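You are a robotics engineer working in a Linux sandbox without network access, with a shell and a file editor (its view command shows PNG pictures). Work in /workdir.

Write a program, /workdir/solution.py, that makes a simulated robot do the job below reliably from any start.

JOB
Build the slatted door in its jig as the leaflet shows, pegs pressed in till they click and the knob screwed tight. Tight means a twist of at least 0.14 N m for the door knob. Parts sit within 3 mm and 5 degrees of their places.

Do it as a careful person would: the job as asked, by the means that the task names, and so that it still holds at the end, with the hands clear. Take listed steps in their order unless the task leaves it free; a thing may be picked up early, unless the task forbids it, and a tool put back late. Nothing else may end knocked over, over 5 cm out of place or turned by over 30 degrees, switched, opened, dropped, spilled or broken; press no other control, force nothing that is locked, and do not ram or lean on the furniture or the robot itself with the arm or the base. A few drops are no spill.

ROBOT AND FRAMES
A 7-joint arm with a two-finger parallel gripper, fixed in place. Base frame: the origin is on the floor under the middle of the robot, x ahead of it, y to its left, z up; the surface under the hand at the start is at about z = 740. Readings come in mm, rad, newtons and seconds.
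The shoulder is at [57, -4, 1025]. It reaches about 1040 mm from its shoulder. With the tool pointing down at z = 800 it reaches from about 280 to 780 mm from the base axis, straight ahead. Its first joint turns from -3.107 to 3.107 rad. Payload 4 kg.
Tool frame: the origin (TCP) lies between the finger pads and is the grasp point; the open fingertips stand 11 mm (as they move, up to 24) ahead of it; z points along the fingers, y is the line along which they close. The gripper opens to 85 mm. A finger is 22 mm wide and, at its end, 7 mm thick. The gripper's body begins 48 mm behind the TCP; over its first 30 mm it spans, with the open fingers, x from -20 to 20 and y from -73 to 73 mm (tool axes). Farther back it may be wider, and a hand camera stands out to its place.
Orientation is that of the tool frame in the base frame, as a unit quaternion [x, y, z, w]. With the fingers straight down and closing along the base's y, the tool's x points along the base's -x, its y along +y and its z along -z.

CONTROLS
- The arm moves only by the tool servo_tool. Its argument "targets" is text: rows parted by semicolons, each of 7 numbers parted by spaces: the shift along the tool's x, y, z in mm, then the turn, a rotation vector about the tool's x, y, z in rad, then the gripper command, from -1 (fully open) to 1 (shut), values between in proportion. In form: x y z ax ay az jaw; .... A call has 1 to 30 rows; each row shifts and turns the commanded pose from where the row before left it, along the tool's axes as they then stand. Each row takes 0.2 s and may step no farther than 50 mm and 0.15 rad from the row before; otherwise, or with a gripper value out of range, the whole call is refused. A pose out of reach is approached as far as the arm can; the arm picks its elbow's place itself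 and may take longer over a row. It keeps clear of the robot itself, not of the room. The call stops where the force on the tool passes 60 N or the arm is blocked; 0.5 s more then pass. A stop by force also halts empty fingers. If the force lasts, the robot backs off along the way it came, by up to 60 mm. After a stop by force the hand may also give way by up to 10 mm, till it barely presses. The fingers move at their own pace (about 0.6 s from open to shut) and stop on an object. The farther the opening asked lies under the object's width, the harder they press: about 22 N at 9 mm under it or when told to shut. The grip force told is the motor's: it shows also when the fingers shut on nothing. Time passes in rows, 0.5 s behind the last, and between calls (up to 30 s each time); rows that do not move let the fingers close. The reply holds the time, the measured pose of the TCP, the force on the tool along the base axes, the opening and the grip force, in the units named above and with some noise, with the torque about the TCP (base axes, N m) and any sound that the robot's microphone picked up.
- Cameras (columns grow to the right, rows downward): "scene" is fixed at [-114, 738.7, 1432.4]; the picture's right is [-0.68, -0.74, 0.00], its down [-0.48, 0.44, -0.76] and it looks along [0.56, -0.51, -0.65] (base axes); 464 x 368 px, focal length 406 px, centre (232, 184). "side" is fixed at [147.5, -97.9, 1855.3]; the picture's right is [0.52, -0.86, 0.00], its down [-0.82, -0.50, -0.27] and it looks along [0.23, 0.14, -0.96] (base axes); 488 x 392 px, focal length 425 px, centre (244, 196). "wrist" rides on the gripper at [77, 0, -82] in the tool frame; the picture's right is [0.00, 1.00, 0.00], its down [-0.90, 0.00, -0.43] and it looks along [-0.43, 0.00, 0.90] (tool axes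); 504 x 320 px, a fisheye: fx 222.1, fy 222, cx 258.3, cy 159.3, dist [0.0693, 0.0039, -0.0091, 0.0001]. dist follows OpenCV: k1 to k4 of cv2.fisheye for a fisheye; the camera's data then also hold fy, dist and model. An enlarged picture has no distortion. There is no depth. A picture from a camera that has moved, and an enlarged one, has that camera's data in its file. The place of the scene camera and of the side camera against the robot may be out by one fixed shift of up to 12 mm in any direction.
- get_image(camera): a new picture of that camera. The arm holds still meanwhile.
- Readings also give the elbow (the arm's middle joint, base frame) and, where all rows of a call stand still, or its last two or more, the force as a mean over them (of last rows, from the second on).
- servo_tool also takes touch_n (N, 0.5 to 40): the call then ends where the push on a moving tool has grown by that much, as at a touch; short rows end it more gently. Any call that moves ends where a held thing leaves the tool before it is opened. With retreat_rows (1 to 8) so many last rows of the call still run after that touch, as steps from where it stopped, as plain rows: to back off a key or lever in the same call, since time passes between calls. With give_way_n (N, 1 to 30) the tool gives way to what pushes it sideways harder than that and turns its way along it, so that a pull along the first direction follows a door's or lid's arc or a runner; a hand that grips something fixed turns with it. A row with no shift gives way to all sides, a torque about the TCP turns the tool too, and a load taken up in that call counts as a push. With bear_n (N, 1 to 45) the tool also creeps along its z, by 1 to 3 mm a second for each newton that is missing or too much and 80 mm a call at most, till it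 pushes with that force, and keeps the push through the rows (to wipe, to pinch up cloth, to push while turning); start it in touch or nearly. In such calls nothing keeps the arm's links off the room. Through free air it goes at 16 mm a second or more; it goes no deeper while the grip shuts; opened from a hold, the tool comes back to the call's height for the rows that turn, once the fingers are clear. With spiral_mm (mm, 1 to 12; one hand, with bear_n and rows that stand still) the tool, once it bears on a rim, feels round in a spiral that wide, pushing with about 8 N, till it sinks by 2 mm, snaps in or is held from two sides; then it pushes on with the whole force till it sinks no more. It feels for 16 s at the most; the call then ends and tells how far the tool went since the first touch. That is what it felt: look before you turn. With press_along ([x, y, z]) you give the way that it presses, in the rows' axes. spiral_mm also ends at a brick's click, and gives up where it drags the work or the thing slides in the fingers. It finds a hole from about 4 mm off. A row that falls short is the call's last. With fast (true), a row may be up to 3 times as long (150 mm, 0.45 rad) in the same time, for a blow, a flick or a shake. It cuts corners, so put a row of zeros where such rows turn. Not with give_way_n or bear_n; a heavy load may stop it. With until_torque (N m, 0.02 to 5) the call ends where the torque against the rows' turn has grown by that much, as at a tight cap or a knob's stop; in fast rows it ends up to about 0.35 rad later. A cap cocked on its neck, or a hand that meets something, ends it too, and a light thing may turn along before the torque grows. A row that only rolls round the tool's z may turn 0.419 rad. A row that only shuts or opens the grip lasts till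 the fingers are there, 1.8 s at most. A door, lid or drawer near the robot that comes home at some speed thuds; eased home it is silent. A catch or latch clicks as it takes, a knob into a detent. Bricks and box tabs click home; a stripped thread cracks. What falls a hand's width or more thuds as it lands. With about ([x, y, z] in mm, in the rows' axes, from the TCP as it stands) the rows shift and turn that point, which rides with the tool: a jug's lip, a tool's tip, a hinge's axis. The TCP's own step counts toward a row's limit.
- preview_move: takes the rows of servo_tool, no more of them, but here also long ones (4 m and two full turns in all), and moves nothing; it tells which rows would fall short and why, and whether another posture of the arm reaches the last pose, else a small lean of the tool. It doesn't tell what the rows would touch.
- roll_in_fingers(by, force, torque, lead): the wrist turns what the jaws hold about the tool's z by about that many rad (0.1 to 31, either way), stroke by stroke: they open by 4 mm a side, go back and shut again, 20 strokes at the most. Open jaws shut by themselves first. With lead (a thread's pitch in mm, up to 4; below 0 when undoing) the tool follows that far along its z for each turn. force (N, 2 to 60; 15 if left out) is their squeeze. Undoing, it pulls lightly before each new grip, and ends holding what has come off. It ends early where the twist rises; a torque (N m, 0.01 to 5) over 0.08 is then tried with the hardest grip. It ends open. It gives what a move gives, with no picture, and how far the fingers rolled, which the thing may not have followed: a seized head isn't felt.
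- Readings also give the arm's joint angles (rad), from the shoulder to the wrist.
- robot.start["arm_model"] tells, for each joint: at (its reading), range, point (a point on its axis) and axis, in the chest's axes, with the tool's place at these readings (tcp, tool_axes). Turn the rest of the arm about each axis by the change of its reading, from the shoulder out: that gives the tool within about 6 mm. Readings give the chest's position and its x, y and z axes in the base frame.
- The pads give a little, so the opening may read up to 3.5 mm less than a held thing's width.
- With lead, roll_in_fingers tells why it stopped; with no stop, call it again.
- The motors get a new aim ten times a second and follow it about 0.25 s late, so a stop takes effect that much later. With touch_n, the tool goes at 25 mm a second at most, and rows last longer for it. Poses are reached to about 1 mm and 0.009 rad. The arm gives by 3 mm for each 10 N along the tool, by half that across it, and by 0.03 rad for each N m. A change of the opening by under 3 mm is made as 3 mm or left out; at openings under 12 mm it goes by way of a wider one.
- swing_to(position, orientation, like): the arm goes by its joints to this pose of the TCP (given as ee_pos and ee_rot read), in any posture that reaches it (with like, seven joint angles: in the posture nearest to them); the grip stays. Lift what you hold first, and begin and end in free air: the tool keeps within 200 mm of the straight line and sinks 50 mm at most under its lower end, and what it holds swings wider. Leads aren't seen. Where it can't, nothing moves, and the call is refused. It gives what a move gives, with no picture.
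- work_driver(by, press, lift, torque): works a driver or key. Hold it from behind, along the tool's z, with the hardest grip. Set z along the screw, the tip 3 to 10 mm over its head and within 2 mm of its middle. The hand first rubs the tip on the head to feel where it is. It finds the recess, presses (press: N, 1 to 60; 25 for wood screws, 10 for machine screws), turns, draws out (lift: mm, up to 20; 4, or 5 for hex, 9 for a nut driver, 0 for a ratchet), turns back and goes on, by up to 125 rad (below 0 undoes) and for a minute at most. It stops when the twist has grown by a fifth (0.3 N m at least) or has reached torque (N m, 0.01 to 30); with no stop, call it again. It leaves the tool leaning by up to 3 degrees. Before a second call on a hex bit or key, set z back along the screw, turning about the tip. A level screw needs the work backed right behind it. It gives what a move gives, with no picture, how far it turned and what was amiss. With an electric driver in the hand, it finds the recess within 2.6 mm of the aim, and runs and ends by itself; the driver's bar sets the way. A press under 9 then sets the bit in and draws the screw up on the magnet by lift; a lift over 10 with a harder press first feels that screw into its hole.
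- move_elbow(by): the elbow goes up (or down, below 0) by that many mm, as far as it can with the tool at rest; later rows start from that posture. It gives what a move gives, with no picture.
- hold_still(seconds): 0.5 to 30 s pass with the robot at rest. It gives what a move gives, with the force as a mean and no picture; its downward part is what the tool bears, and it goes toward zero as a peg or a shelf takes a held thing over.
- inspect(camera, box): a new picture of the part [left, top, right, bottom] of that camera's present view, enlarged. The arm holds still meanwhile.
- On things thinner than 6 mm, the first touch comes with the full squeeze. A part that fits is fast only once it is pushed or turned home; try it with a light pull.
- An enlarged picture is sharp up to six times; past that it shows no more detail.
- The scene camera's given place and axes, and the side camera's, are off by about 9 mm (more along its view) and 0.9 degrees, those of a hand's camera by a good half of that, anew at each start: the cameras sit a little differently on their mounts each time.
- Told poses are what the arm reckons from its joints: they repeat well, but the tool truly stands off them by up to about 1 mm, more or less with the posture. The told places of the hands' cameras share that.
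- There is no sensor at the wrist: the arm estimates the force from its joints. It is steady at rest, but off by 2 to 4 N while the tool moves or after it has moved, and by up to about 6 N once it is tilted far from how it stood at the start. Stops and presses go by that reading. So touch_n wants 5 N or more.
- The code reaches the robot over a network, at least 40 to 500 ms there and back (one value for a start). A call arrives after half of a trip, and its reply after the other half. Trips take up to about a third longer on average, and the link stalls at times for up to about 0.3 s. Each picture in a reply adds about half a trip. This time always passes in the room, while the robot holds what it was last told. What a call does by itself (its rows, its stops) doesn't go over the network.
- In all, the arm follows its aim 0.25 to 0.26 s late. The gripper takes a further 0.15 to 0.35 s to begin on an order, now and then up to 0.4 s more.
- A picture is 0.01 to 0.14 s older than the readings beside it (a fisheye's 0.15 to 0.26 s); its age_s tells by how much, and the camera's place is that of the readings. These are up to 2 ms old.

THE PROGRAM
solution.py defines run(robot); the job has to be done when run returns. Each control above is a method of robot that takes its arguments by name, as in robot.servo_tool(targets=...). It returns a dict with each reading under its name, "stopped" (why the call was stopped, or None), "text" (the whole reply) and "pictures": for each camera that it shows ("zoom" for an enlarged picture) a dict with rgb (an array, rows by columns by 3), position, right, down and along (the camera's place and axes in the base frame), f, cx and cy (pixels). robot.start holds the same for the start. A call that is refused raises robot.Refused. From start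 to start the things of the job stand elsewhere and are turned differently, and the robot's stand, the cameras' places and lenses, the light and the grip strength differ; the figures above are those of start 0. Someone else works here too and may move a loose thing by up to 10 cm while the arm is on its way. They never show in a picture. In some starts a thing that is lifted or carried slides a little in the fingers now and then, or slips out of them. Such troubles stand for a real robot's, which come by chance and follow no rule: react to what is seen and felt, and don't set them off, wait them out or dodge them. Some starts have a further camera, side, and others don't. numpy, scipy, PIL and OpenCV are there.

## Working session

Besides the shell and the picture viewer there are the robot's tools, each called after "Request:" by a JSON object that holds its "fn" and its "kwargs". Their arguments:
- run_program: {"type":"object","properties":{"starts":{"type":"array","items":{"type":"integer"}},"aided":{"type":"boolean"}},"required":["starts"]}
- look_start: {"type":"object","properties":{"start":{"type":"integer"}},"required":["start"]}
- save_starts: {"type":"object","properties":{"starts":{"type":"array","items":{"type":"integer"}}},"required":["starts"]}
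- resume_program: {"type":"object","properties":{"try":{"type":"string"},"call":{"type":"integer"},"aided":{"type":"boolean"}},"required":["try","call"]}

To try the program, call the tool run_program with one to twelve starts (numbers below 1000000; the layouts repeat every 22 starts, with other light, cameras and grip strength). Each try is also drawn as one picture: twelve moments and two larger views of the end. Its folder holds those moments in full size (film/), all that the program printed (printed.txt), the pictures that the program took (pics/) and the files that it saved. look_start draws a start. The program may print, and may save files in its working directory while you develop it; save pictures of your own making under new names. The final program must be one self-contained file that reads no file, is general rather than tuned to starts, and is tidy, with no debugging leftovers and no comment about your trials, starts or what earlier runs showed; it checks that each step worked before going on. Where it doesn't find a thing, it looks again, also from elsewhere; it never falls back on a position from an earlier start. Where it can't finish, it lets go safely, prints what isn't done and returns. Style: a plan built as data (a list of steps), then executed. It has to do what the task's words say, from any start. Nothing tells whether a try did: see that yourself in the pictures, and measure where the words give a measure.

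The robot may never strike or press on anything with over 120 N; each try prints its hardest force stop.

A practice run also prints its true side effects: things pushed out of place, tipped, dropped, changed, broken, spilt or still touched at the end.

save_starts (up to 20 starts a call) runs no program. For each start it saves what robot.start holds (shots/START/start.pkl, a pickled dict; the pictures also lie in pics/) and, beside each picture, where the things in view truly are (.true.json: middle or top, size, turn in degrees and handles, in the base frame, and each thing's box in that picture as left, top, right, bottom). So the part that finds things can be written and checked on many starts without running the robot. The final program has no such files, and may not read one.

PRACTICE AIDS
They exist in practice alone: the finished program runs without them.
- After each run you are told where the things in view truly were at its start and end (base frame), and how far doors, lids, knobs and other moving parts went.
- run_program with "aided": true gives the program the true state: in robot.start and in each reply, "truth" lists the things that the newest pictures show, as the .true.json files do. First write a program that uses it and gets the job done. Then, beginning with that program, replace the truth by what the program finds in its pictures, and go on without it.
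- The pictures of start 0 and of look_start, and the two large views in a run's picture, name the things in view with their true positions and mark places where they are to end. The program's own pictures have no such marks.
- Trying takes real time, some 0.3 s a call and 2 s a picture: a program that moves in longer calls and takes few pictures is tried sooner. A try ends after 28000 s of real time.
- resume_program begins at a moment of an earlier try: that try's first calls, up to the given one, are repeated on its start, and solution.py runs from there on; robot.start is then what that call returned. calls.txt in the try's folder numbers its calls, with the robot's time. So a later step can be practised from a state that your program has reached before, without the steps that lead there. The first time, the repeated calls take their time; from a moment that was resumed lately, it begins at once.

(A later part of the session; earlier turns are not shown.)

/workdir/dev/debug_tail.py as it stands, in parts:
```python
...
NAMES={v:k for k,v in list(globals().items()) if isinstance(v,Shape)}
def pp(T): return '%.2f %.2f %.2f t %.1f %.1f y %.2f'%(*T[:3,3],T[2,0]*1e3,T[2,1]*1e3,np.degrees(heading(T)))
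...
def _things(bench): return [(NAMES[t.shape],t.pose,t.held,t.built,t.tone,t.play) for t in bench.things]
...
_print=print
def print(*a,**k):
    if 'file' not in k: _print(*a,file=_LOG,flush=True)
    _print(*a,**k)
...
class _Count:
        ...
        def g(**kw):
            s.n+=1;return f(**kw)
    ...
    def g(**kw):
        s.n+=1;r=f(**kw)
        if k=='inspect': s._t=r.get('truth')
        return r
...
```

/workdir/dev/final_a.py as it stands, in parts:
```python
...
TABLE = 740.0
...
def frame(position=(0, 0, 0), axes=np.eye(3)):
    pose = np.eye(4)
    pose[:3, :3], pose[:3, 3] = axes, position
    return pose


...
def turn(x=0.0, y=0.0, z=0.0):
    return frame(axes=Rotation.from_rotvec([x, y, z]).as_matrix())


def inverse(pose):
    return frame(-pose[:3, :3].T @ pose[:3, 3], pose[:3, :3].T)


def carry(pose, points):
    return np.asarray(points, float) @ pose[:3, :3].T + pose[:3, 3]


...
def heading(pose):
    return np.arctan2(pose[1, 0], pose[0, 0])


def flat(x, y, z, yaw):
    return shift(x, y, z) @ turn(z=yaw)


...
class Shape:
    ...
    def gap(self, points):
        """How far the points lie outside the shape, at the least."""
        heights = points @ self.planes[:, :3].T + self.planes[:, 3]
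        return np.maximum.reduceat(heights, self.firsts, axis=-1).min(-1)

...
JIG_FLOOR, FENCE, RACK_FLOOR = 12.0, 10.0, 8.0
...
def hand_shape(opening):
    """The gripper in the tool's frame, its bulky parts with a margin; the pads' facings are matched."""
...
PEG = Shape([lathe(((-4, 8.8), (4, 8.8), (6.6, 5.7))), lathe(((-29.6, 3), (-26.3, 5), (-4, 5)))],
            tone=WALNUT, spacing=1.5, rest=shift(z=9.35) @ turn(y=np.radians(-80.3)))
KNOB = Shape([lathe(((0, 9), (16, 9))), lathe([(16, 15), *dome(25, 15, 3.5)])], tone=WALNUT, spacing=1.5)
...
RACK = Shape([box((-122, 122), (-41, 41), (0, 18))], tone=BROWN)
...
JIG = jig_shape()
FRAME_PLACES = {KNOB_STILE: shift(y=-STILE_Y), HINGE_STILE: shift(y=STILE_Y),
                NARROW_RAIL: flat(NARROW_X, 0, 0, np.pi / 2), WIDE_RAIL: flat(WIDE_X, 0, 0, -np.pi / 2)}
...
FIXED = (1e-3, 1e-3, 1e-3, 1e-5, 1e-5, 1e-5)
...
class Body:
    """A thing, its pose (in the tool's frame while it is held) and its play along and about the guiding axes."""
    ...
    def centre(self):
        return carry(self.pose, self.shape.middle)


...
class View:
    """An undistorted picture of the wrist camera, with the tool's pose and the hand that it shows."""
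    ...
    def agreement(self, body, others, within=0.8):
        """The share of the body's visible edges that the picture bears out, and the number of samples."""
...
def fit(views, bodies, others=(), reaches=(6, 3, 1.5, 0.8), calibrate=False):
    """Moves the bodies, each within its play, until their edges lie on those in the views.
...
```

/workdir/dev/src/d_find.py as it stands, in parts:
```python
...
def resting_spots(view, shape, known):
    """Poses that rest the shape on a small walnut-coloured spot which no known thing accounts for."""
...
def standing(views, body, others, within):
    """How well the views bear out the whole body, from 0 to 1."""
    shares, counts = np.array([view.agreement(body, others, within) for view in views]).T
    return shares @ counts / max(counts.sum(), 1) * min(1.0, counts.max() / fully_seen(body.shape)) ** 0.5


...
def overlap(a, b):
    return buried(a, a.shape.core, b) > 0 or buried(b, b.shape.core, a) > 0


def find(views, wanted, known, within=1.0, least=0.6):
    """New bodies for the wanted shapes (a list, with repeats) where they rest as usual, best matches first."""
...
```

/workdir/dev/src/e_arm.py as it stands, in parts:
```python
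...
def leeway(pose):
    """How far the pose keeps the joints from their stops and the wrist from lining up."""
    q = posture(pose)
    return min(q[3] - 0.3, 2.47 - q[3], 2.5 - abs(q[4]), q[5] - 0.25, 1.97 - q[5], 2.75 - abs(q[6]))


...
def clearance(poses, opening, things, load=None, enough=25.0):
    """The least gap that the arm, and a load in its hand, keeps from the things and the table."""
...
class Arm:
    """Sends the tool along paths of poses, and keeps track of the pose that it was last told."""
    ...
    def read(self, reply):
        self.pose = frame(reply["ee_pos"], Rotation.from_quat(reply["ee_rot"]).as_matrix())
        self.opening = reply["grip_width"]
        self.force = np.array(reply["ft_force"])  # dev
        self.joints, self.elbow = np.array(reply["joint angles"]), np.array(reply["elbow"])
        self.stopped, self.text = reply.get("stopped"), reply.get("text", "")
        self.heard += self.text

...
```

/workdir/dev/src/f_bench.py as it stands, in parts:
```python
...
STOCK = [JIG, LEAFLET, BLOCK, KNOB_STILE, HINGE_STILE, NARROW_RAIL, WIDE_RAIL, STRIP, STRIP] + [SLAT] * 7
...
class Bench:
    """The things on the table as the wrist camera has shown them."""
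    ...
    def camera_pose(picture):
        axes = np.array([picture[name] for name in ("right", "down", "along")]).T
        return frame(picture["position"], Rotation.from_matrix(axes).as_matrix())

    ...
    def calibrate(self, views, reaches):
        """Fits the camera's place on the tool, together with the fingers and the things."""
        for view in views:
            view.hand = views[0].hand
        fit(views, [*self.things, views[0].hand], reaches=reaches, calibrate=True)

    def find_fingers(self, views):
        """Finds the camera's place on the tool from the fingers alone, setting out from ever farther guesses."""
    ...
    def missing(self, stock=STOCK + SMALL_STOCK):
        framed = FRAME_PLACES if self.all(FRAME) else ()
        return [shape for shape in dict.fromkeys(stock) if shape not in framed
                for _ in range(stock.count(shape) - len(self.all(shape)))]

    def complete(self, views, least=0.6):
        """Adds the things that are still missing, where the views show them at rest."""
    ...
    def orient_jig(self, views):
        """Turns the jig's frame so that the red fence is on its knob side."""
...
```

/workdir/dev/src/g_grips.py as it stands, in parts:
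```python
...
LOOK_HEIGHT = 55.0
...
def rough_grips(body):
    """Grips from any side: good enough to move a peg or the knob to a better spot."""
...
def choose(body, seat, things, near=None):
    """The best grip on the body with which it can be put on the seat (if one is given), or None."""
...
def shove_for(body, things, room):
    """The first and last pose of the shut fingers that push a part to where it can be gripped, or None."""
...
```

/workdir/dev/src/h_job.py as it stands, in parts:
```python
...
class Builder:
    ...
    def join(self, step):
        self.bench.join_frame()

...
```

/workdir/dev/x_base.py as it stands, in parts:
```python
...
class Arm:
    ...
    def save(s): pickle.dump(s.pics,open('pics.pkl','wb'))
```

```bash
cd /workdir; cat > dev/y2.py <<'EOF'
import sys,pickle,os,time
os.chdir('/tmp')
src=''.join(open(f).read() for f in sorted(__import__('glob').glob('/workdir/dev/src/[a-z]_*.py')))+open('/workdir/dev/debug_tail.py').read()
exec(src)
def load(path):
    d=pickle.load(open(path,'rb'));out=[]
    for nm,pose,held,built,tone,play in d['things']:
        t=Body(globals()[nm],pose,play,held);t.built=built;out.append(t)
    return out
things=load('/workdir/runs/034_start69/view035.pkl');first=load('/workdir/runs/034_start69/view008.pkl')
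room=ConvexHull(np.vstack([carry(t.pose,t.shape.corners)[:,:2] for t in first])).equations
peg=min([t for t in things if t.shape is PEG],key=lambda t:np.linalg.norm(t.centre-(487,115,749)))
p0=peg.pose.copy();print(pp(p0),peg.centre)
jig=[t for t in things if t.shape is JIG][0];print(pp(jig.pose))
if __name__=='__main__':
  for dy,dz,yaw in [(0,0,0),(-1,0,0),(-2,0,0),(-3,0,0),(-5,0,0),(0,-1,0),(0,-2,0),(0,0,.1),(0,0,-.1),(0,0,.2),(0,0,-.2),(0,0,.4),(0,0,-.4),(2,0,.8),(2,0,-.8)]:
    peg.pose=frame(p0[:3,3]+(0,dy,dz))@turn(z=yaw)@frame(-p0[:3,3])@p0
    t=time.time();c=choose(peg,None,things);t1=time.time()-t
    s=shove_for(peg,things,room)
    print(dy,dz,yaw,c and (round(c.merit,1),round(c.width,1),c.spare),'%.1fs'%t1,'shove',s and (s[0][:3,3],s[1][:3,3]),'overlap',overlap(peg,jig),'%.1fs'%(time.time()-t),flush=True)
EOF
python3 dev/y2.py; nproc
```

```text
488.17 115.63 749.22 t 985.7 0.0 y 179.80 [476.84 115.67 747.29]
482.42 -54.90 752.00 t 0.0 0.0 y -90.01
0 0 0 (np.float64(3.6), np.float64(37.1), 7) 0.9s shove (array([439.62, 115.73, 765.89]), array([481.62, 115.73, 765.89])) overlap False 1.2s
-1 0 0 (np.float64(3.6), np.float64(37.1), 7) 0.2s shove None overlap False 1.0s
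-2 0 0 (np.float64(3.6), np.float64(37.1), 7) 0.3s shove None overlap False 1.0s
-3 0 0 (np.float64(3.6), np.float64(37.1), 7) 0.2s shove None overlap False 1.0s
-5 0 0 (np.float64(2.2), np.float64(37.1), 2.5) 1.3s shove None overlap False 2.1s
0 -1 0 (np.float64(3.6), np.float64(37.1), 7) 0.2s shove (array([439.62, 115.73, 764.89]), array([481.62, 115.73, 764.89])) overlap False 0.5s
0 -2 0 (np.float64(3.1), np.float64(37.1), 7) 0.4s shove (array([514.4 , 115.61, 765.25]), array([472.4 , 115.61, 765.25])) overlap False 1.1s
0 0 0.1 (np.float64(3.3), np.float64(37.1), 4) 0.4s shove (array([514.37, 116.13, 767.25]), array([472.37, 116.13, 767.25])) overlap False 1.0s
0 0 -0.1 (np.float64(3.6), np.float64(37.1), 7) 0.3s shove (array([439.77, 118.48, 765.89]), array([481.77, 118.48, 765.89])) overlap False 0.5s
0 0 0.2 (np.float64(2.6), np.float64(37.1), 7) 0.7s shove (array([514.3 , 116.65, 767.25]), array([472.3 , 116.65, 767.25])) overlap False 1.7s
0 0 -0.2 (np.float64(3.4), np.float64(37.1), 4) 0.4s shove (array([440.19, 121.2 , 765.89]), array([482.19, 121.2 , 765.89])) overlap False 0.8s
0 0 0.4 (np.float64(1.2), np.float64(35.4), 4) 1.7s shove (array([514.42, 117.06, 767.25]), array([472.42, 117.06, 767.25])) overlap False 3.6s
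0 0 -0.4 (np.float64(2.7), np.float64(37.1), 7) 0.8s shove (array([441.83, 126.45, 765.89]), array([483.83, 126.45, 765.89])) overlap False 1.5s
2 0 0.8 (np.float64(1.7), np.float64(31.8), 7) 1.3s shove None overlap True 1.8s
2 0 -0.8 (np.float64(3.2), np.float64(31.8), 7) 0.5s shove (array([447.84, 137.37, 765.89]), array([489.84, 137.37, 765.89])) overlap False 1.0s
2
```

```bash
cd /workdir; sed -n 1,184p dev/src/c_vision.py; cat runs/033_start69/pics/007_zoom.json
```

```text
# ---------------------------------------------------------------- fitting models to pictures

Samples = namedtuple("Samples", "points along outward weight")


class Lens:
    """Where the wrist camera sits on the tool."""

    def __init__(self, mount):
        self.mount = mount


class View:
    """An undistorted picture of the wrist camera, with the tool's pose and the hand that it shows."""

    def __init__(self, picture, tool, hand, lens):
        self.told, self.tool, self.hand, self.lens = tool, tool, hand, lens
        self.focal, self.centre = picture["f"], np.array([picture["cx"], picture["cy"]]) - 0.5
        self.rgb = np.asarray(picture["rgb"], np.float32)
        self.size = np.array(self.rgb.shape[1::-1])
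        self.slopes = {}

    @property
    def camera(self):
        return self.tool @ self.lens.mount

    def pixels(self, points):
        seen = carry(inverse(self.camera), points)
        return seen[..., :2] / np.maximum(seen[..., 2:], 1.0) * self.focal + self.centre

    def inside(self, pixels):
        return ((pixels > 3) & (pixels < self.size - 4)).all(-1)

    def on_level(self, pixels, z):
        """Where the rays through the pixels meet the level z."""
        rays = np.c_[(pixels - self.centre) / self.focal, np.ones(len(pixels))] @ self.camera[:3, :3].T
        return self.camera[:3, 3] + rays * (z - self.camera[2, 3]) / np.minimum(rays[:, 2:], -1e-3)

    def toned(self, tone):
        if tone == RUDDY:
            ratio = np.log(cv2.GaussianBlur(self.rgb, (0, 0), 0.7) + 4) @ np.float32((1, -1, 0))
            return np.interp(ratio, (-0.3, 0.25, 0.6), (-60, 0, 90)).astype(np.float32)
        return self.rgb @ np.float32(tone)

    def fall(self, tone, blur, pixels, normals):
        """How steeply the picture darkens along the normals, less what it changes across them."""
        if tone == ANY_TONE:
            return np.max([self.fall(mix, blur, pixels, way * normals) for mix in (WALNUT, DARK) for way in (-1, 1)], 0)
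        if (tone, blur) not in self.slopes:
            smooth = cv2.GaussianBlur(self.toned(tone), (0, 0), blur)
            self.slopes[tone, blur] = np.dstack([cv2.Scharr(smooth, -1, *d) for d in ((1, 0), (0, 1))]) / 32
        slope = cv2.remap(self.slopes[tone, blur], pixels.astype(np.float32), None, cv2.INTER_LINEAR)
        return -dot(slope, normals) - 0.7 * abs(slope[..., 0] * normals[..., 1] - slope[..., 1] * normals[..., 0])

    def edges(self, pose, samples):
        """For each sample: its place, the edge's normal in space and in the picture, and pixels to the mm."""
        points = carry(pose, samples.points)
        camera = self.camera
        rays = points - camera[:3, 3]
        across = unit(np.cross(rays, samples.along @ pose[:3, :3].T))
        across *= np.sign(dot(across, samples.outward @ pose[:3, :3].T))[..., None]
        normals = across @ camera[:3, :2]
        scale = self.focal / np.maximum(rays @ camera[:3, 2] * np.linalg.norm(normals, axis=-1), 1.0)
        return points, across, unit(normals), scale

    def visible(self, body, others, reach=1.0):
        """The samples of the body's edges that this picture should show, with no like edge within the reach."""
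        pose, eye = body.at(self.tool), self.camera[:3, 3]
        points, along, first, second = body.shape.edges.transpose(1, 0, 2)
        up, world = pose[2, :3], carry(pose, points)
        back = unit(carry(inverse(pose), eye) - points)
        facing = np.array([dot(first, back), dot(second, back)])
        front = facing > 0
        swap = np.where(front.all(0), (second - first) @ up > 0, front[1])[:, None]
        face, other = np.where(swap, second, first), np.where(swap, first, second)
        crease = front.all(0) & ((face - other) @ up > 0.6) & (body.tone == PALE)
        keep = (crease | (front[0] != front[1])) & self.inside(self.pixels(world))
        steep = abs(facing).argmin(0)
        depth = abs(np.where(steep[:, None], first, second)) @ (body.shape.high - body.shape.low)
        sliver = np.choose(steep, facing) * depth
        keep &= (sliver < 0.4) | (sliver > 2 * reach + 0.5) | (dot(face, other) > 0.6)
        keep &= abs(dot(along, back)) < 0.97
        if not body.held:
            keep &= (world[:, 2] > carry(pose, body.shape.corners)[:, 2].min() + 2.5) | (face @ up > 0.4)
        outward = Shape.outward(face, other)
        outward = np.where((dot(face, other) > 0.6)[:, None], face, outward)
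        probes = carry(pose, points + 1.6 * face + 0.3 * outward)
        for thing in {body, self.hand, *others}:
            local = inverse(thing.at(self.tool))
            near = keep & self.passes(eye, probes, carry(thing.at(self.tool), thing.shape.middle), thing.shape.radius)
            keep[near] = ~thing.shape.hides(carry(local, eye), carry(local, probes[near]))
        if body.shape.tone == WALNUT:
            beyond = (points + 0.5 * outward - 60 * back)[keep]
            keep[keep] = ~body.shape.hides(carry(inverse(pose), eye), beyond)
        weight = np.where(crease, 0.5, 1.0) * np.where((face @ up > 0.5) | (body.tone != PALE), 1.0, 0.5)
        return Samples(points[keep], along[keep], outward[keep], weight[keep])

    @staticmethod
    def passes(eye, points, middle, radius):
        return np.linalg.norm(np.cross(unit(points - eye), middle - eye), axis=1) < radius

    def match(self, body, samples, reach):
        """How many mm outside each sample the picture's edge lies, and how clear that edge is (0 to 1)."""
        points, _, normals, scale = self.edges(body.at(self.tool), samples)
        span = np.clip(reach * scale, 2.0, 45.0)[:, None]
        steps = np.arange(-np.ceil(span.max()) - 1, np.ceil(span.max()) + 2)
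        lines = self.pixels(points)[:, None] + steps[:, None] * normals[:, None]
        fall = self.fall(body.tone, 0.8 if body.tone == PALE else 1.2, lines, normals[:, None])
        before, here, after = fall[:, :-2], fall[:, 1:-1], fall[:, 2:]
        steps = steps[1:-1]
        merit = np.sqrt(here.clip(0)) * np.exp(-0.7 * (steps / span) ** 2)
        merit *= (here >= before) & (here > after) & (abs(steps) <= span)
        best = np.arange(len(points)), merit.argmax(1)
        fine = 0.5 * (after - before)[best] / np.maximum((2 * here - before - after)[best], 1e-6)
        clear = np.where(merit[best] > 0, (here[best] - 1.5) / 6, 0).clip(0, 1)
        return (steps[best[1]] + fine.clip(-0.5, 0.5)) / scale, clear

    def agreement(self, body, others, within=0.8):
        """The share of the body's visible edges that the picture bears out, and the number of samples."""
        samples = self.visible(body, others)
        if len(samples.points) < 8:
            return 0.0, 0
        offset, clear = self.match(body, samples, within * 1.5)
        _, _, normals, scale = self.edges(body.at(self.tool), samples)
        good = (abs(offset) < np.maximum(within, 1.2 / scale)) * np.minimum(1, 2 * clear)
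        sector = np.round(np.arctan2(*(normals @ self.bearing(body)).T) * 2 / np.pi) % 4
        weight = samples.weight / np.sqrt([(sector == s).sum() for s in sector])
        return good @ weight / weight.sum(), len(good)

    def bearing(self, body):
        """Axes in the picture along and across the body."""
        pose = body.at(self.tool)
        x, y = unit(np.diff(self.pixels(carry(pose, [(0, 0, 0), (1, 0, 0)])), axis=0))[0]
        return np.array([[x, -y], [y, x]])


def fit(views, bodies, others=(), reaches=(6, 3, 1.5, 0.8), calibrate=False):
    """Moves the bodies, each within its play, until their edges lie on those in the views.

    In each view the tool may stand a little off its told pose, and with calibrate the
    camera's place on the tool is found as well.
    """
    lens = views[0].lens
    plays = [body.play for body in bodies]
    plays += [(0.6,) * 3 + (0.0015,) * 3 for _ in views]
    plays += [(6.0,) * 3 + (0.015,) * 3 if calibrate else (1e-6,) * 6]
    stiffness = np.r_[np.ravel(plays), [0.3] * len(views)] ** -2.0
    moved = np.zeros(len(stiffness))
    biases = slice(6 * len(plays), None)
    for view in views:
        view.tool = view.told
    for reach in reaches:
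        pairs = [(v, b, view.visible(body, [*bodies, *others], reach))
                 for v, view in enumerate(views) for b, body in enumerate(bodies)]
        for _ in range(3):
            normal, pull = np.diag(stiffness), -stiffness * moved
            for v, b, samples in pairs:
                if len(samples.points) < 4:
                    continue
                view, body = views[v], bodies[b]
                pose = body.at(view.tool)
                offset, clear = view.match(body, samples, reach)
                points, across, _, scale = view.edges(pose, samples)
                offset -= moved[biases][v] / scale
                weight = clear * samples.weight / (1 + (offset / np.maximum(reach / 3, 0.7 / scale)) ** 2) ** 2
                weight /= (0.8 / scale) ** 2 + 0.3 ** 2
                pivot = frame(pose[:3, 3], view.tool[:3, :3] if body.held else body.guide)
                movers = [(b, pivot, 1), (len(bodies) + v, view.tool, body.held - 1), (len(plays) - 1, view.camera, -1)]
                rows = np.hstack([sign * np.c_[across @ axes[:3, :3], np.cross(points - axes[:3, 3], across) @ axes[:3, :3]]
                                  for _, axes, sign in movers] + [1 / scale[:, None]])
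                columns = [6 * m + i for m, _, _ in movers for i in range(6)] + [biases.start + v]
                normal[np.ix_(columns, columns)] += rows.T @ (rows * weight[:, None])
                pull[columns] += rows.T @ (weight * offset)
            step = np.linalg.solve(normal, pull)
            moved += step
            motions = step[:biases.start].reshape(-1, 6)
            for body, motion in zip(bodies, motions):
                along, about = motion.reshape(2, 3) @ body.guide.T
                body.pose = frame(body.pose[:3, 3] + along, turn(*about)[:3, :3] @ body.pose[:3, :3])
            for view, motion in zip(views, motions[len(bodies):]):
                view.tool = view.tool @ to_pose(motion)
            lens.mount = lens.mount @ to_pose(motions[-1])


{"position": [428.9, -387.0, 1206.6], "right": [-0.7208, -0.6931, 0.0005], "down": [-0.6931, 0.7208, 0.0038], "along": [-0.003, 0.0024, -1.0], "f": 278.1, "cx": 252.5, "cy": 283.1, "age_s": 0.181}
```

Request:
{"fn": "save_starts", "kwargs": {"starts": [69]}}

```text
shots/69: start.pkl, pics/000_scene.true.json, pics/000_wrist.true.json, pics/000_side.true.json
```

```bash
cd /workdir; head -40 runs/033_start69/calls.txt; sed -n 100,203p dev/src/e_arm.py
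```

```text
1 1.9 s servo_tool
2 9.6 s swing_to
3 10.8 s servo_tool
4 10.9 s inspect
5 13.5 s servo_tool
6 13.6 s inspect
7 16.2 s servo_tool
8 16.2 s inspect
9 18.8 s servo_tool
10 18.9 s inspect
11 21.4 s servo_tool
12 21.5 s inspect
13 24.1 s servo_tool
14 24.1 s inspect
15 57.1 s servo_tool
16 60.3 s move_elbow
17 63.4 s servo_tool
18 63.5 s inspect
19 66.1 s servo_tool
20 68.6 s servo_tool
21 71.4 s servo_tool
22 73.7 s move_elbow
23 73.7 s inspect
24 79.9 s servo_tool
25 80.0 s inspect
26 82.0 s servo_tool
27 83.9 s servo_tool
28 86.0 s servo_tool
29 87.9 s servo_tool
30 91.5 s servo_tool
31 91.5 s inspect
32 93.2 s servo_tool
33 98.0 s servo_tool
34 98.0 s inspect
35 100.3 s servo_tool
36 102.0 s servo_tool
37 103.4 s servo_tool
38 103.5 s inspect
39 107.1 s servo_tool
40 107.2 s inspect
    swivel, lift = posture(pose)[:2]
    return SHOULDER + carry(turn(z=swivel) @ turn(y=lift), UPPER_ARM * UP)


def plan_way(start, goal, opening, things, load=None):
    """The lowest way from one pose to another that keeps clear of the things."""
    a, b = stance(start), stance(goal)
    wanted = min(18.0, 0.8 * clearance([start, goal], opening, things, load))
    ways = []
    for rise, reach in sorted(product((0, 35, 80, 150, 240, 330), (900, 560, 450, 350)), key=lambda w: w[0] - w[1] / 3):
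        high = [np.r_[end[:2], max(a[2], b[2]) + rise, end[3:]] for end in (a, b)]
        drawn = [np.r_[np.clip(end[0], 330, reach), end[1:3], 0, 0, end[5]] for end in high]
        for vias in ([[], high] if reach == 900 else [[high[0], *drawn, high[1]], drawn]):
            path = sweep([a, *vias, b]) or [goal]
            joints = np.array([posture(pose) for pose in (start, *path)])
            smooth = abs(np.diff(joints, axis=0)).max() < 0.75
            if smooth and min(map(leeway, path)) > min(leeway(start), leeway(goal), 0) - 0.08:
                gap = clearance(path, opening, things, load)
                if gap >= wanted:
                    return path
                ways.append((gap, path))
    gap, path = max(ways, key=lambda way: way[0], default=(0, None))
    if gap < min(3.0, wanted / 2) or path is None:
        raise Trouble("no clear way")
    return path


class Arm:
    """Sends the tool along paths of poses, and keeps track of the pose that it was last told."""

    def __init__(self, robot):
        self.robot, self.jaw, self.heard = robot, -1.0, ""
        self.read(robot.start)
        self.aim = self.pose

    def read(self, reply):
        self.pose = frame(reply["ee_pos"], Rotation.from_quat(reply["ee_rot"]).as_matrix())
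        self.opening = reply["grip_width"]
        self.force = np.array(reply["ft_force"])  # dev
        self.joints, self.elbow = np.array(reply["joint angles"]), np.array(reply["elbow"])
        self.stopped, self.text = reply.get("stopped"), reply.get("text", "")
        self.heard += self.text

    def follow(self, path, **options):
        """Runs the path and tells whether it came to its end."""
        for first in range(0, len(path), 30):
            part = path[first:first + 30]
            rows = [[*to_motion(inverse(a) @ b), self.jaw] for a, b in zip([self.aim, *part], part)]
            self.read(self.robot.servo_tool(targets=";".join(" ".join(f"{v:.5f}" for v in row) for row in rows), **options))
            gap, angle = apart(self.pose, part[-1])
            if self.stopped or "bear_n" in options or gap > 20 or angle > 0.1:
                self.aim = self.pose
                return False
            self.aim = part[-1]
        return True

    def move(self, path):
        """Runs a path through free air, and comes to rest."""
        if not self.follow([*path, path[-1]]):
            raise Trouble(f"the arm stopped short ({self.stopped})")
        self.aim = between(self.aim, self.pose, 0.5)

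    def journey(self, path):
        """Runs a long path in legs, after each of which the elbow is put back up."""
        turned = abs(np.diff([posture(pose)[[0, 6]] for pose in (self.aim, *path)], axis=0)).sum(1).cumsum()
        legs = 1 + int(turned[-1] / 2.4)
        ends = [0, *np.searchsorted(turned, turned[-1] * np.arange(1, legs) / legs), len(path)]
        for first, last in zip(ends, ends[1:]):
            if last > first:
                self.move(path[first:last])
                self.lift_elbow()

    def lift_elbow(self):
        if np.linalg.norm(self.elbow - elbow_for(self.pose)) > 110:
            self.read(self.robot.move_elbow(by=200))
            self.aim = self.pose
            log("elbow", self.joints, posture(self.pose))

    @property
    def wound_up(self):
        """Whether the joints stand quite otherwise than the ways are planned for."""
        return abs(self.joints - posture(self.pose))[[0, 2, 4, 6]].max() > 2.0

    def line(self, goal, step=20.0):
        self.move(straight(self.aim, goal, step))

    def feel(self, goal, step, force):
        """Moves toward the goal until the tool is pushed back; tells whether it got there."""
        return self.follow(straight(self.aim, goal, step), touch_n=force)

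    def set_jaw(self, opening):
        """The opening that the fingers take with the next rows."""
        self.jaw = float(np.clip(1 - 2 * opening / WIDE_OPEN, -1, 1))

    def grip(self, opening):
        self.set_jaw(opening)
        self.follow([self.aim] * 2)

    def swing(self, goal):
        self.read(self.robot.swing_to(position=goal[:3, 3].tolist(), like=posture(goal).tolist(),
                                      orientation=Rotation.from_matrix(goal[:3, :3]).as_quat().tolist()))
        self.aim = self.pose
```

```bash
cd /workdir; cat > dev/y3.py <<'EOF'
import sys,pickle,os,time,json
from PIL import Image
os.chdir('/tmp')
src=''.join(open(f).read() for f in sorted(__import__('glob').glob('/workdir/dev/src/[a-z]_*.py')))+open('/workdir/dev/debug_tail.py').read()
exec(src)
def log(*a): _print('  ',*a,flush=True)
run_,start=sys.argv[1],sys.argv[2]
st=pickle.load(open(f'/workdir/shots/{start}/start.pkl','rb'))
class R: pass
r=R();r.start=st
arm=Arm(r);b=Bench(r,arm)
names=sorted(f for f in os.listdir(f'/workdir/runs/{run_}_start{start}/pics') if f.endswith('zoom.json'))
def view(n):
    p=f'/workdir/runs/{run_}_start{start}/pics/'+names[n]
    pic=json.load(open(p));pic['rgb']=np.array(Image.open(p[:-4]+'png').convert('RGB'))
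    tool=b.camera_pose(pic)@inverse(b.told_mount)
    v=View(pic,tool,Body(hand_shape(85.1),np.eye(4),FIXED,held=True),b.lens);v.n=n;return v
views=[view(n) for n in range(6)]
b.find_fingers(views)
b.things=find(views,STOCK,[],2.5)
b.calibrate(views,(6,3,1.5,1));b.complete(views);print([NAMES[s] for s in b.missing()])
b.orient_jig(views)
def show():
    for t in b.things:
        if t.shape in (PEG,JIG): print(NAMES[t.shape],pp(t.pose),t.centre)
show()
views+=[view(6),view(7)]
b.calibrate(views,(3,1.5,1));b.complete(views);show()
pickle.dump(dict(things=_things(b)),open('/tmp/s69.pkl','wb'))
EOF
python3 dev/y3.py 033 69; python3 - <<'EOF'
import json
for t in json.load(open('/workdir/shots/69/pics/000_scene.true.json')):
    if isinstance(t,dict) and ('peg' in t['name'] or 'jig' in t['name']): print(t)
EOF
```

```text
   fingers 1 0.9587404772058422 [0.7 5.5 5.7 | 1 4 8]
   found STRIP 1.00 307.24 -265.30 740.06 t -0.6 -0.1 y 84.21
   found STRIP 1.00 333.93 -480.49 739.81 t 0.2 -0.0 y 107.83
   found BLOCK 0.99 612.94 358.58 739.69 t -0.2 0.5 y 89.96
   found JIG 0.99 481.96 -56.45 751.92 t 2.1 -1.5 y 89.94
   found LEAFLET 0.99 719.94 0.72 740.34 t -0.3 0.3 y -102.06
   found NARROW_RAIL 0.98 423.43 320.28 739.99 t -0.3 0.1 y -178.20
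   found SLAT 0.98 611.27 -507.27 761.98 t 0.2 0.1 y -179.46
   found WIDE_RAIL 0.97 480.45 480.81 740.36 t -0.3 -0.8 y 20.53
   found SLAT 0.97 608.87 -297.53 762.03 t 0.0 0.0 y 0.71
   found SLAT 0.97 610.03 -402.48 762.01 t -0.0 0.1 y -179.39
   found SLAT 0.97 609.45 -367.52 762.02 t 0.1 0.0 y 0.60
   found SLAT 0.96 609.38 -332.39 761.99 t -0.2 -0.0 y -179.31
   found SLAT 0.96 610.43 -437.33 762.01 t 0.0 0.1 y -179.40
   found SLAT 0.95 610.73 -472.29 762.02 t -0.1 -0.1 y 0.56
   found KNOB_STILE 0.94 489.99 173.27 739.95 t -0.3 0.2 y -3.94
   found HINGE_STILE 0.92 472.83 246.52 740.06 t -0.6 0.1 y -0.05
   found KNOB 1.00 502.00 -269.28 740.19 t 0.0 -0.0 y 4.73
   found PEG 0.99 647.62 444.55 749.42 t 985.7 0.0 y 80.35
   found PEG 0.93 740.85 378.30 749.45 t 985.7 0.0 y -50.61
   found PEG 0.91 672.63 282.47 749.36 t 985.7 -0.0 y 118.29
   found PEG 0.69 487.55 113.37 749.32 t 985.7 0.0 y 179.09
[]
JIG 482.53 -57.23 751.35 t -0.6 2.1 y -90.16 [482.53 -57.23 750.35]
PEG 647.62 444.55 749.42 t 985.7 0.0 y 80.35 [649.52 455.73 747.48]
PEG 740.85 378.30 749.45 t 985.7 0.0 y -50.61 [748.04 369.53 747.51]
PEG 672.63 282.47 749.36 t 985.7 -0.0 y 118.29 [667.26 292.45 747.42]
PEG 487.55 113.37 749.32 t 985.7 0.0 y 179.09 [476.21 113.55 747.38]
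JIG 482.53 -56.71 751.23 t -0.0 1.6 y -90.08 [482.53 -56.71 750.23]
PEG 647.25 445.13 749.56 t 985.7 0.0 y 80.39 [649.15 456.3  747.62]
PEG 740.56 378.85 749.55 t 985.7 -0.0 y -50.49 [747.77 370.1  747.62]
PEG 672.43 282.95 749.43 t 985.7 -0.0 y 118.41 [667.03 292.92 747.49]
PEG 488.50 113.70 749.44 t 985.7 0.0 y 179.59 [477.17 113.78 747.5 ]
```

```bash
cd /workdir; python3 - <<'EOF'
from PIL import Image, ImageDraw
import json
ns=[106,132,157,169,173,177,181,199]
W=380
im=Image.new('RGB',(4*W,2*W))
for k,n in enumerate(ns):
    p=f'runs/033_start69/pics/{n:03d}_zoom'
    a=Image.open(p+'.png').convert('RGB');a.thumbnail((W,W));d=ImageDraw.Draw(a);j=json.load(open(p+'.json'));d.text((4,4),f"{n} {j['position']}",fill=(255,0,255))
    im.paste(a,(k%4*W,k//4*W))
im.save('v/m.png')
EOF
ls runs/033_start69 runs/033_start69/film; sed -n '/fallen PEG \[37/,$p' runs/034_start69/log.txt | grep -E 'spot|choice|stage|gripped'
```

```text
runs/033_start69:
calls.txt
film
film.png
pics
printed.txt
solution.py

runs/033_start69/film:
00_0s.png
01_21s.png
02_69s.png
03_86s.png
04_103s.png
05_125s.png
06_162s.png
07_197s.png
08_238s.png
09_284s.png
10_336s.png
11_382s.png
   spot PEG 40 0.97/57 [0.2 0.1 2.5 | 0 -7 -0]
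   choice 11.3 [17.6  7.  12. ] stance [433.99   0.78 767.21   0.8    0.01   1.58] q [ 0.3   0.97  0.    1.7  -0.8   1.08 -0.47]
   gripped 17.7 err [-0.1 0.2 -0.0 | -1 -0 -2] [-0.1  0.8  1.8]
   spot PEG 46 0.99/83 [0.2 -0.8 -0.1 | -7 -0 -1]
   choice 6.6 [37.15  7.    0.  ] stance [777.61   0.5  766.84   0.06  -0.31   3.33] q [ 0.47  1.19  0.    0.77 -0.09  0.87  0.26]
   gripped 37.2 err [0.3 0.4 0.1 | -2 3 -4] [0.6 1.1 0.1]
   stage [354.2  320.14 747.47] 8.412659524766575
   stage [354.2  320.14 747.47] 7.2278683059066005
   stage [354.2  320.14 747.47] 7.949758528026254
   stage [489.78 174.8  747.47] 6.081215096014745
   stage [354.2  320.14 747.47] 6.426440933964416
   stage [354.2  320.14 747.47] None
   stage [354.2  320.14 747.47] 7.868484871397845
   stage [354.2  320.14 747.47] 7.12445528492502
   stage [402.72 247.93 747.47] 8.433941271529392
   stage [402.72 247.93 747.47] 7.79399014437927
   stage [402.72 247.93 747.47] 6.306024000954897
   stage [402.72 247.93 747.47] 6.514877137583158
   stage [402.72 247.93 747.47] None
   stage [402.72 247.93 747.47] 7.375104587531585
   stage [472.72 247.87 747.47] 8.341034441041002
   stage [402.72 247.93 747.47] 7.6742889531618035
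   stage [472.72 247.87 747.47] 6.279034512579288
   stage [472.72 247.87 747.47] None
   stage [472.72 247.87 747.47] 5.627322204975492
   stage [472.72 247.87 747.47] 7.4707394066662856
   stage [424.17 322.39 747.47] 7.870492042764816
   stage [472.72 247.87 747.47] 8.3959437356948
   stage [472.72 247.87 747.47] 8.939521077975282
   spot PEG 50 1.00/84 [-0.7 -0.2 -0.2 | 1 4 1]
   choice 10.9 [17.6  7.  12. ] stance [476.11   0.58 768.88  -0.63  -0.13   1.78] q [ 0.97  0.88  0.    1.77  0.89  0.86 -2.47]
   gripped 17.7 err [0.2 -0.4 0.3 | 1 0 1] [0.9 1.4 0.5]
```

View /workdir/v/m.png

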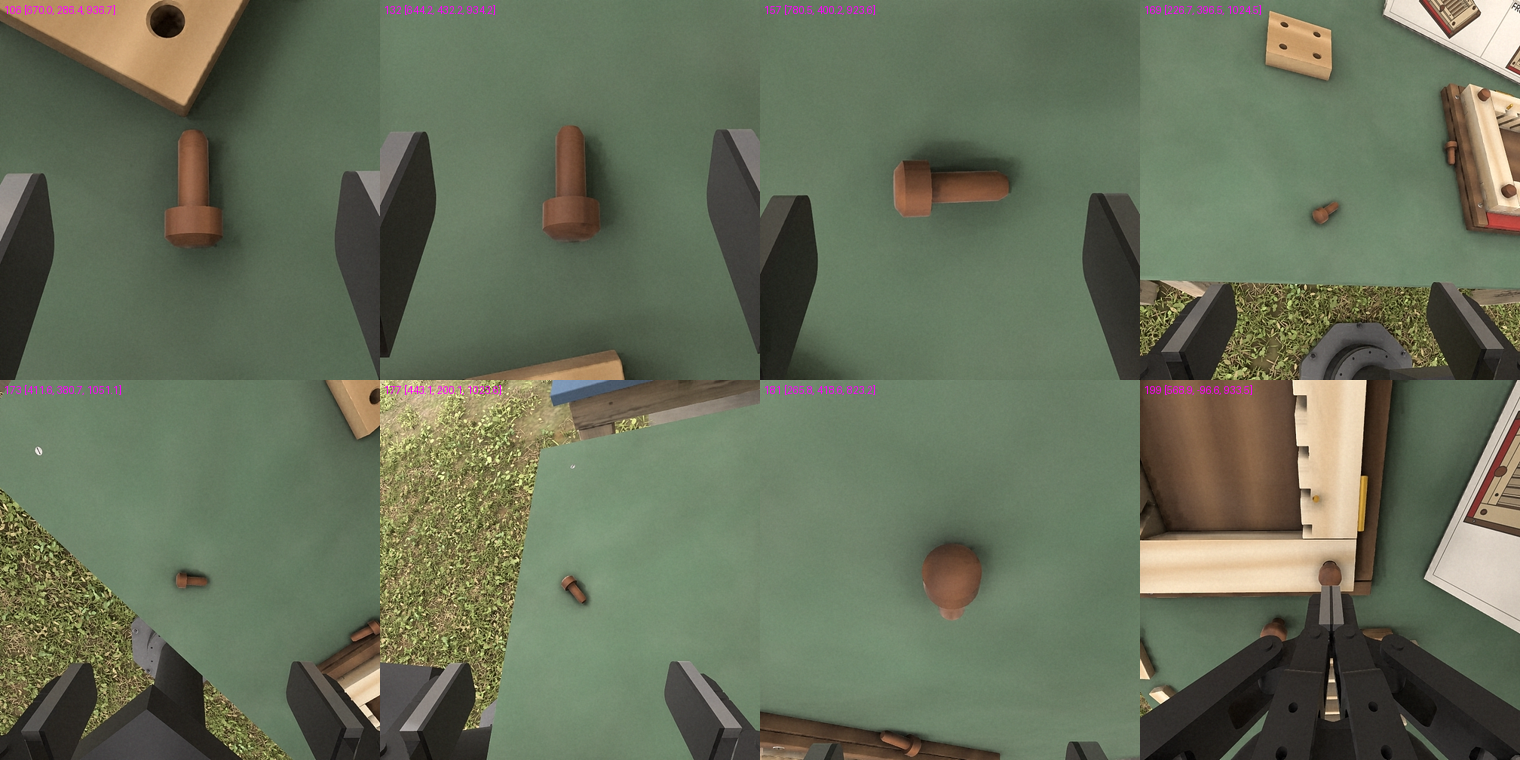

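```bash
cd /workdir; cat > dev/y4.py <<'EOF'
exec(open('/workdir/dev/y2.py').read().split("things=load")[0])
things=load('/tmp/s69.pkl')
jig=[t for t in things if t.shape is JIG][0]
jig.pose=flat(*jig.pose[:2,3],TABLE+JIG_FLOOR,heading(jig.pose))
for t in things:
    if t.shape in FRAME_PLACES: t.pose=jig.pose@FRAME_PLACES[t.shape]
peg=min([t for t in things if t.shape is PEG],key=lambda t:np.linalg.norm(t.centre-(487,115,749)))
print(pp(peg.pose))
print(choose(peg,None,things))
others=[t for t in things if t is not peg]
rows=[]
for cost,tool,width,away,give in sorted(rough_grips(peg),key=lambda g:g.cost)[:60]:
    way=[frame(by*away)@tool for by in (0,10,25,LOOK_HEIGHT)]
    print('%.2f w %.1f ease %.2f'%(cost,width,min(leeway(way[0]),leeway(way[-1]))),tool[:3,3],tool[:3,2],[ (round(clearance(way,width+2*s,others,enough=5),1),round(clearance(way[:1],width+2*s,[peg],enough=5),1)) for s in (2.5,4,7)])
EOF
python3 dev/y4.py | sed 's/np.float64//g'
```

```text
488.50 113.70 749.44 t 985.7 0.0 y 179.59
Choice(merit=(3.6312188904983307), tool=array([[  0.01,   1.  ,  -0.  , 477.44],
       [  1.  ,  -0.01,  -0.  , 119.78],
       [ -0.  ,   0.  ,  -1.  , 764.9 ],
       [  0.  ,   0.  ,   0.  ,   1.  ]]), width=(37.14829860079442), away=array([0., 0., 1.]), spare=7, twin=array([[1., 0., 0., 0.],
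       [0., 1., 0., 0.],
       [0., 0., 1., 0.],
       [0., 0., 0., 1.]]), how=None, short=0.0)
0.00 w 17.6 ease -0.12 [484.13 113.73 766.29] [ 0. -0. -1.] [((-5.9), (2.6)), ((-4.6), (2.8)), ((-5.9), (3.2))]
0.00 w 37.1 ease 0.28 [477.4  113.78 764.9 ] [ 0.  0. -1.] [((0.9), (2.4)), ((0.9), (3.4)), ((0.9), (4.4))]
0.00 w 17.6 ease 0.30 [484.13 113.73 766.29] [-0.  0. -1.] [((-5.9), (2.6)), ((-4.6), (2.8)), ((-5.9), (3.2))]
0.00 w 37.1 ease 0.28 [477.4  113.78 764.9 ] [-0. -0. -1.] [((0.9), (2.4)), ((0.9), (3.4)), ((0.9), (4.4))]
0.64 w 17.6 ease -0.14 [480.59 113.76 767.87] [ 0.31 -0.   -0.95] [((-5.6), (2.7)), ((-6.2), (3.7)), ((-6.8), (4.3))]
0.64 w 17.6 ease -0.22 [487.66 113.71 767.87] [-0.31  0.   -0.95] [((-5.5), (2.7)), ((-6.2), (3.8)), ((-7.4), (4.1))]
0.64 w 37.1 ease 0.29 [477.37 110.69 766.55] [ 0.    0.31 -0.95] [((-0.5), (2.4)), ((-0.6), (3.8)), ((-0.5), 5)]
0.64 w 37.1 ease 0.38 [477.42 116.88 766.55] [-0.   -0.31 -0.95] [((-0.6), (2.4)), ((-0.5), (3.8)), ((-0.2), 5)]
0.64 w 17.6 ease 0.80 [487.66 113.71 767.87] [-0.31  0.   -0.95] [((-5.6), (2.7)), ((-6.2), (3.7)), ((-6.7), (4.3))]
0.64 w 17.6 ease -0.14 [480.59 113.76 767.87] [ 0.31 -0.   -0.95] [((-5.5), (2.7)), ((-5.9), (3.8)), ((-7.4), (4.1))]
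0.64 w 37.1 ease 0.53 [477.42 116.88 766.55] [-0.   -0.31 -0.95] [((-0.6), (2.4)), ((-0.5), (3.8)), ((-0.2), 5)]
0.64 w 37.1 ease 0.29 [477.37 110.69 766.55] [ 0.    0.31 -0.95] [((-0.5), (2.4)), ((-0.6), (3.8)), ((-0.5), 5)]
1.00 w 37.1 ease 0.28 [478.02 112.14 764.9 ] [ 0. -0. -1.] [((-4.3), (2.4)), ((-5.0), (3.4)), ((-5.0), (4.5))]
1.00 w 37.1 ease 0.28 [478.02 112.14 764.9 ] [-0.  0. -1.] [((-4.3), (2.4)), ((-5.7), (3.4)), ((-5.0), (4.5))]
1.00 w 37.1 ease 0.28 [478.05 115.41 764.9 ] [-0. -0. -1.] [((-4.1), (2.4)), ((-4.7), (3.4)), ((-4.0), (4.5))]
1.00 w 21.1 ease -0.38 [484.16 113.61 766.17] [ 0.  0. -1.] [((-5.9), (2.5)), ((-5.8), (2.9)), ((-5.1), (3.4))]
1.00 w 37.1 ease 0.28 [478.05 115.41 764.9 ] [ 0.  0. -1.] [((-3.8), (2.4)), ((-4.7), (3.4)), ((-4.0), (4.5))]
1.00 w 21.1 ease 0.30 [484.16 113.61 766.17] [-0. -0. -1.] [((-5.5), (2.5)), ((-5.8), (2.9)), ((-5.8), (3.4))]
1.00 w 21.1 ease 0.30 [483.81 113.95 766.17] [-0.  0. -1.] [((-5.7), (2.5)), ((-5.8), (2.9)), ((-5.1), (3.4))]
1.00 w 21.1 ease 0.14 [484.16 113.85 766.17] [ 0. -0. -1.] [((-5.5), (2.5)), ((-5.8), (2.9)), ((-5.8), (3.4))]
1.28 w 17.6 ease -0.23 [477.28 113.78 766.75] [ 0.6 -0.  -0.8] [((-7.2), (2.7)), ((-7.3), (3.7)), ((-7.3), (4.1))]
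1.28 w 17.6 ease -0.24 [490.97 113.68 766.75] [-0.6  0.  -0.8] [((-7.3), (2.7)), ((-7.3), (3.7)), ((-7.4), (3.9))]
1.28 w 37.1 ease 0.52 [477.35 107.77 765.63] [ 0.   0.6 -0.8] [((-7.5), (2.4)), ((-7.1), (3.8)), ((-6.3), 5)]
1.28 w 37.1 ease 0.15 [477.44 119.79 765.63] [-0.  -0.6 -0.8] [((-1.3), (2.4)), ((-1.3), (3.8)), ((-0.7), 5)]
1.28 w 17.6 ease 0.34 [490.97 113.68 766.75] [-0.6  0.  -0.8] [((-7.2), (2.7)), ((-7.3), (3.7)), ((-7.3), (4.1))]
1.28 w 17.6 ease -0.32 [477.28 113.78 766.75] [ 0.6 -0.  -0.8] [((-7.3), (2.7)), ((-7.3), (3.7)), ((-7.4), (3.9))]
1.28 w 37.1 ease 0.78 [477.44 119.79 765.63] [-0.  -0.6 -0.8] [((-1.4), (2.4)), ((-1.1), (3.8)), ((-0.7), 5)]
1.28 w 37.1 ease 0.13 [477.35 107.77 765.63] [ 0.   0.6 -0.8] [((-7.5), (2.4)), ((-7.1), (3.8)), ((-6.3), 5)]
1.50 w 17.6 ease -0.12 [478.13 113.78 766.29] [ 0. -0. -1.] [((-5.9), (2.6)), ((-4.6), (2.8)), ((-5.9), (3.2))]
1.50 w 17.6 ease -0.13 [490.13 113.69 766.29] [ 0. -0. -1.] [((-5.9), (2.6)), ((-4.7), (2.8)), ((-5.9), (3.2))]
1.50 w 37.1 ease 0.28 [477.35 107.78 764.9 ] [ 0.  0. -1.] [((-4.2), (2.4)), ((-4.8), (3.4)), ((-4.3), (4.4))]
1.50 w 37.1 ease 0.29 [477.44 119.78 764.9 ] [ 0.  0. -1.] [((3.0), (2.4)), ((3.4), (3.4)), ((4.4), (4.4))]
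1.50 w 17.6 ease 0.31 [490.13 113.69 766.29] [-0.  0. -1.] [((-5.9), (2.6)), ((-4.7), (2.8)), ((-5.9), (3.2))]
1.50 w 17.6 ease 0.29 [478.13 113.78 766.29] [-0.  0. -1.] [((-5.9), (2.6)), ((-4.6), (2.8)), ((-5.9), (3.2))]
1.50 w 37.1 ease 0.29 [477.44 119.78 764.9 ] [-0. -0. -1.] [((3.0), (2.4)), ((3.4), (3.4)), ((4.4), (4.4))]
1.50 w 37.1 ease 0.28 [477.35 107.78 764.9 ] [-0. -0. -1.] [((-4.2), (2.4)), ((-4.8), (3.4)), ((-4.3), (4.4))]
1.64 w 37.1 ease 0.42 [477.24 115.14 766.55] [ 0.08 -0.3  -0.95] [((-4.1), (2.4)), ((-3.7), (3.9)), ((-4.9), 5)]
1.64 w 37.1 ease 0.41 [478.8  109.15 766.55] [-0.08  0.3  -0.95] [((-5.1), (2.4)), ((-5.5), (3.9)), ((-4.8), 5)]
1.64 w 37.1 ease 0.41 [478.8  109.15 766.55] [-0.08  0.3  -0.95] [((-5.1), (2.4)), ((-4.7), (3.9)), ((-5.4), 5)]
1.64 w 37.1 ease 0.42 [477.24 115.14 766.55] [ 0.08 -0.3  -0.95] [((-4.7), (2.4)), ((-4.9), (3.9)), ((-4.9), 5)]
1.64 w 37.1 ease 0.62 [478.87 118.39 766.55] [-0.08 -0.3  -0.95] [((-3.2), (2.4)), ((-3.6), (3.9)), ((-4.5), 5)]
1.64 w 37.1 ease 0.17 [477.22 112.42 766.55] [ 0.08  0.3  -0.95] [((-4.7), (2.4)), ((-3.8), (3.9)), ((-4.7), 5)]
1.64 w 21.1 ease -0.56 [480.78 112.73 767.75] [ 0.3   0.08 -0.95] [((-7.1), (2.5)), ((-6.9), (3.9)), ((-7.2), (4.2))]
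1.64 w 21.1 ease -0.39 [487.54 114.49 767.75] [-0.3  -0.08 -0.95] [((-5.4), (2.5)), ((-5.6), (3.9)), ((-5.8), (4.2))]
1.64 w 37.1 ease 0.17 [477.22 112.42 766.55] [ 0.08  0.3  -0.95] [((-4.7), (2.4)), ((-3.9), (3.9)), ((-4.7), 5)]
1.64 w 37.1 ease 0.23 [478.87 118.39 766.55] [-0.08 -0.3  -0.95] [((-3.2), (2.4)), ((-3.6), (3.9)), ((-4.5), 5)]
1.64 w 21.1 ease 0.78 [487.54 114.49 767.75] [-0.3  -0.08 -0.95] [((-5.6), (2.5)), ((-5.6), (3.9)), ((-5.8), (4.2))]
1.64 w 21.1 ease -0.56 [480.78 112.73 767.75] [ 0.3   0.08 -0.95] [((-7.1), (2.5)), ((-7.4), (3.9)), ((-7.2), (4.2))]
1.64 w 21.1 ease 0.77 [487.53 112.92 767.75] [-0.3   0.08 -0.95] [((-7.1), (2.5)), ((-7.3), (3.9)), ((-7.2), (4.2))]
1.64 w 21.1 ease -0.04 [480.79 114.78 767.75] [ 0.3  -0.08 -0.95] [((-5.4), (2.5)), ((-5.6), (3.9)), ((-5.8), (4.2))]
1.64 w 21.1 ease -0.04 [480.79 114.78 767.75] [ 0.3  -0.08 -0.95] [((-5.6), (2.5)), ((-5.6), (3.9)), ((-5.8), (4.2))]
1.64 w 21.1 ease -0.06 [487.53 112.92 767.75] [-0.3   0.08 -0.95] [((-7.1), (2.5)), ((-7.4), (3.9)), ((-6.8), (4.2))]
1.73 w 35.4 ease 0.29 [479.5  111.1  765.09] [-0.  0. -1.] [((-4.8), (2.3)), ((-5.2), (3.3)), ((-5.0), (4.3))]
1.73 w 26.9 ease 0.30 [483.31 115.18 765.84] [-0. -0. -1.] [((-5.7), (2.6)), ((-5.4), (3.1)), ((-5.1), (3.8))]
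1.73 w 26.9 ease -0.14 [483.31 115.18 765.84] [ 0.  0. -1.] [((-5.7), (2.6)), ((-5.4), (3.1)), ((-5.1), (3.8))]
1.73 w 26.9 ease 0.30 [483.29 112.3  765.84] [-0.  0. -1.] [((-5.7), (2.6)), ((-5.4), (3.1)), ((-6.3), (3.8))]
1.73 w 35.4 ease 0.29 [479.54 116.43 765.09] [ 0.  0. -1.] [((-4.3), (2.3)), ((-4.6), (3.3)), ((-5.0), (4.3))]
1.73 w 35.4 ease 0.29 [479.5  111.1  765.09] [ 0. -0. -1.] [((-5.5), (2.3)), ((-5.2), (3.3)), ((-5.0), (4.3))]
1.73 w 35.4 ease 0.29 [479.54 116.43 765.09] [-0. -0. -1.] [((-4.3), (2.2)), ((-4.6), (3.3)), ((-5.0), (4.3))]
1.73 w 26.9 ease 0.30 [483.29 112.3  765.84] [ 0. -0. -1.] [((-5.7), (2.6)), ((-5.4), (3.1)), ((-6.3), (3.8))]
```

```bash
cd /workdir; sed -e 's/^views=\[view(n) for n in range(6)\]/views=[view(n) for n in range(6)]/' dev/y3.py | sed -n '1,/^b.calibrate(views,(6/p' | sed '$d' > dev/y5.py; cat >> dev/y5.py <<'EOF'
b.calibrate(views,(6,3,1.5,1))
b.things+=find(views,b.missing(STOCK),b.things)
print('----')
find(views,[PEG]*30+[KNOB]*10,b.things,least=0.3)
print('---- all');
known=b.things
for view in views:
  for pose in resting_spots(view,PEG,known):
    body=Body(PEG,pose)
    if np.linalg.norm(body.centre[:2]-(480,113))>40: continue
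    if any(x.shape is not RACK and x.shape.gap(carry(inverse(x.pose), body.centre)) < 0 for x in known): continue
    fit([view],[body],known,(5,2.5));a=view.agreement(body,known,1.5)[0]
    fit(views,[body],known,(3,1.5));print(view.n,'%.2f %.2f'%(a,standing(views,body,known,1.0)),pp(body.pose),any(overlap(body,o) for o in known))
EOF
python3 dev/y5.py 033 69 | sed -n '/----/,$p'
```

```text
----
   found KNOB 1.00 502.00 -269.28 740.19 t 0.0 -0.0 y 4.73
   found PEG 0.99 647.62 444.55 749.42 t 985.7 0.0 y 80.35
   found PEG 0.96 742.08 378.92 749.44 t 985.7 0.0 y -54.41
   found PEG 0.91 672.63 282.47 749.36 t 985.7 -0.0 y 118.29
   found PEG 0.69 487.55 113.36 749.32 t 985.7 0.0 y 179.07
   found PEG 0.54 646.55 -519.14 749.35 t 985.7 -0.0 y -166.10
   found PEG 0.54 589.52 -519.05 749.38 t 985.7 0.0 y -13.78
   found PEG 0.53 407.34 913.75 749.41 t 985.7 -0.0 y 137.33
   found PEG 0.41 -194.74 -725.00 749.33 t 985.7 0.0 y -57.68
   found PEG 0.39 575.98 -285.07 749.36 t 985.7 0.0 y 3.32
---- all
3 0.65 0.65 466.23 110.62 749.32 t 985.7 0.0 y 16.00 False
3 0.69 0.65 466.24 110.48 749.32 t 985.7 -0.0 y 16.46 False
3 0.62 0.62 477.60 94.14 749.34 t 985.7 0.0 y 67.43 True
3 0.12 0.40 482.08 94.77 749.34 t 985.7 -0.0 y 77.47 True
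3 0.01 0.01 479.71 104.56 749.35 t 985.7 0.0 y 120.07 True
3 0.70 0.69 487.54 113.37 749.32 t 985.7 0.0 y 179.10 False
3 0.69 0.69 487.54 113.36 749.32 t 985.7 -0.0 y 179.09 False
3 0.48 0.52 485.43 115.51 749.32 t 985.7 -0.0 y -174.15 False
3 0.33 0.33 484.27 115.40 749.35 t 985.7 0.0 y -115.23 True
3 0.00 0.00 478.56 121.95 749.35 t 985.7 0.0 y -90.00 True
3 0.15 0.15 483.32 117.73 749.35 t 985.7 0.0 y -62.95 True
3 0.33 0.36 466.58 116.91 749.33 t 985.7 -0.0 y -19.80 False
```

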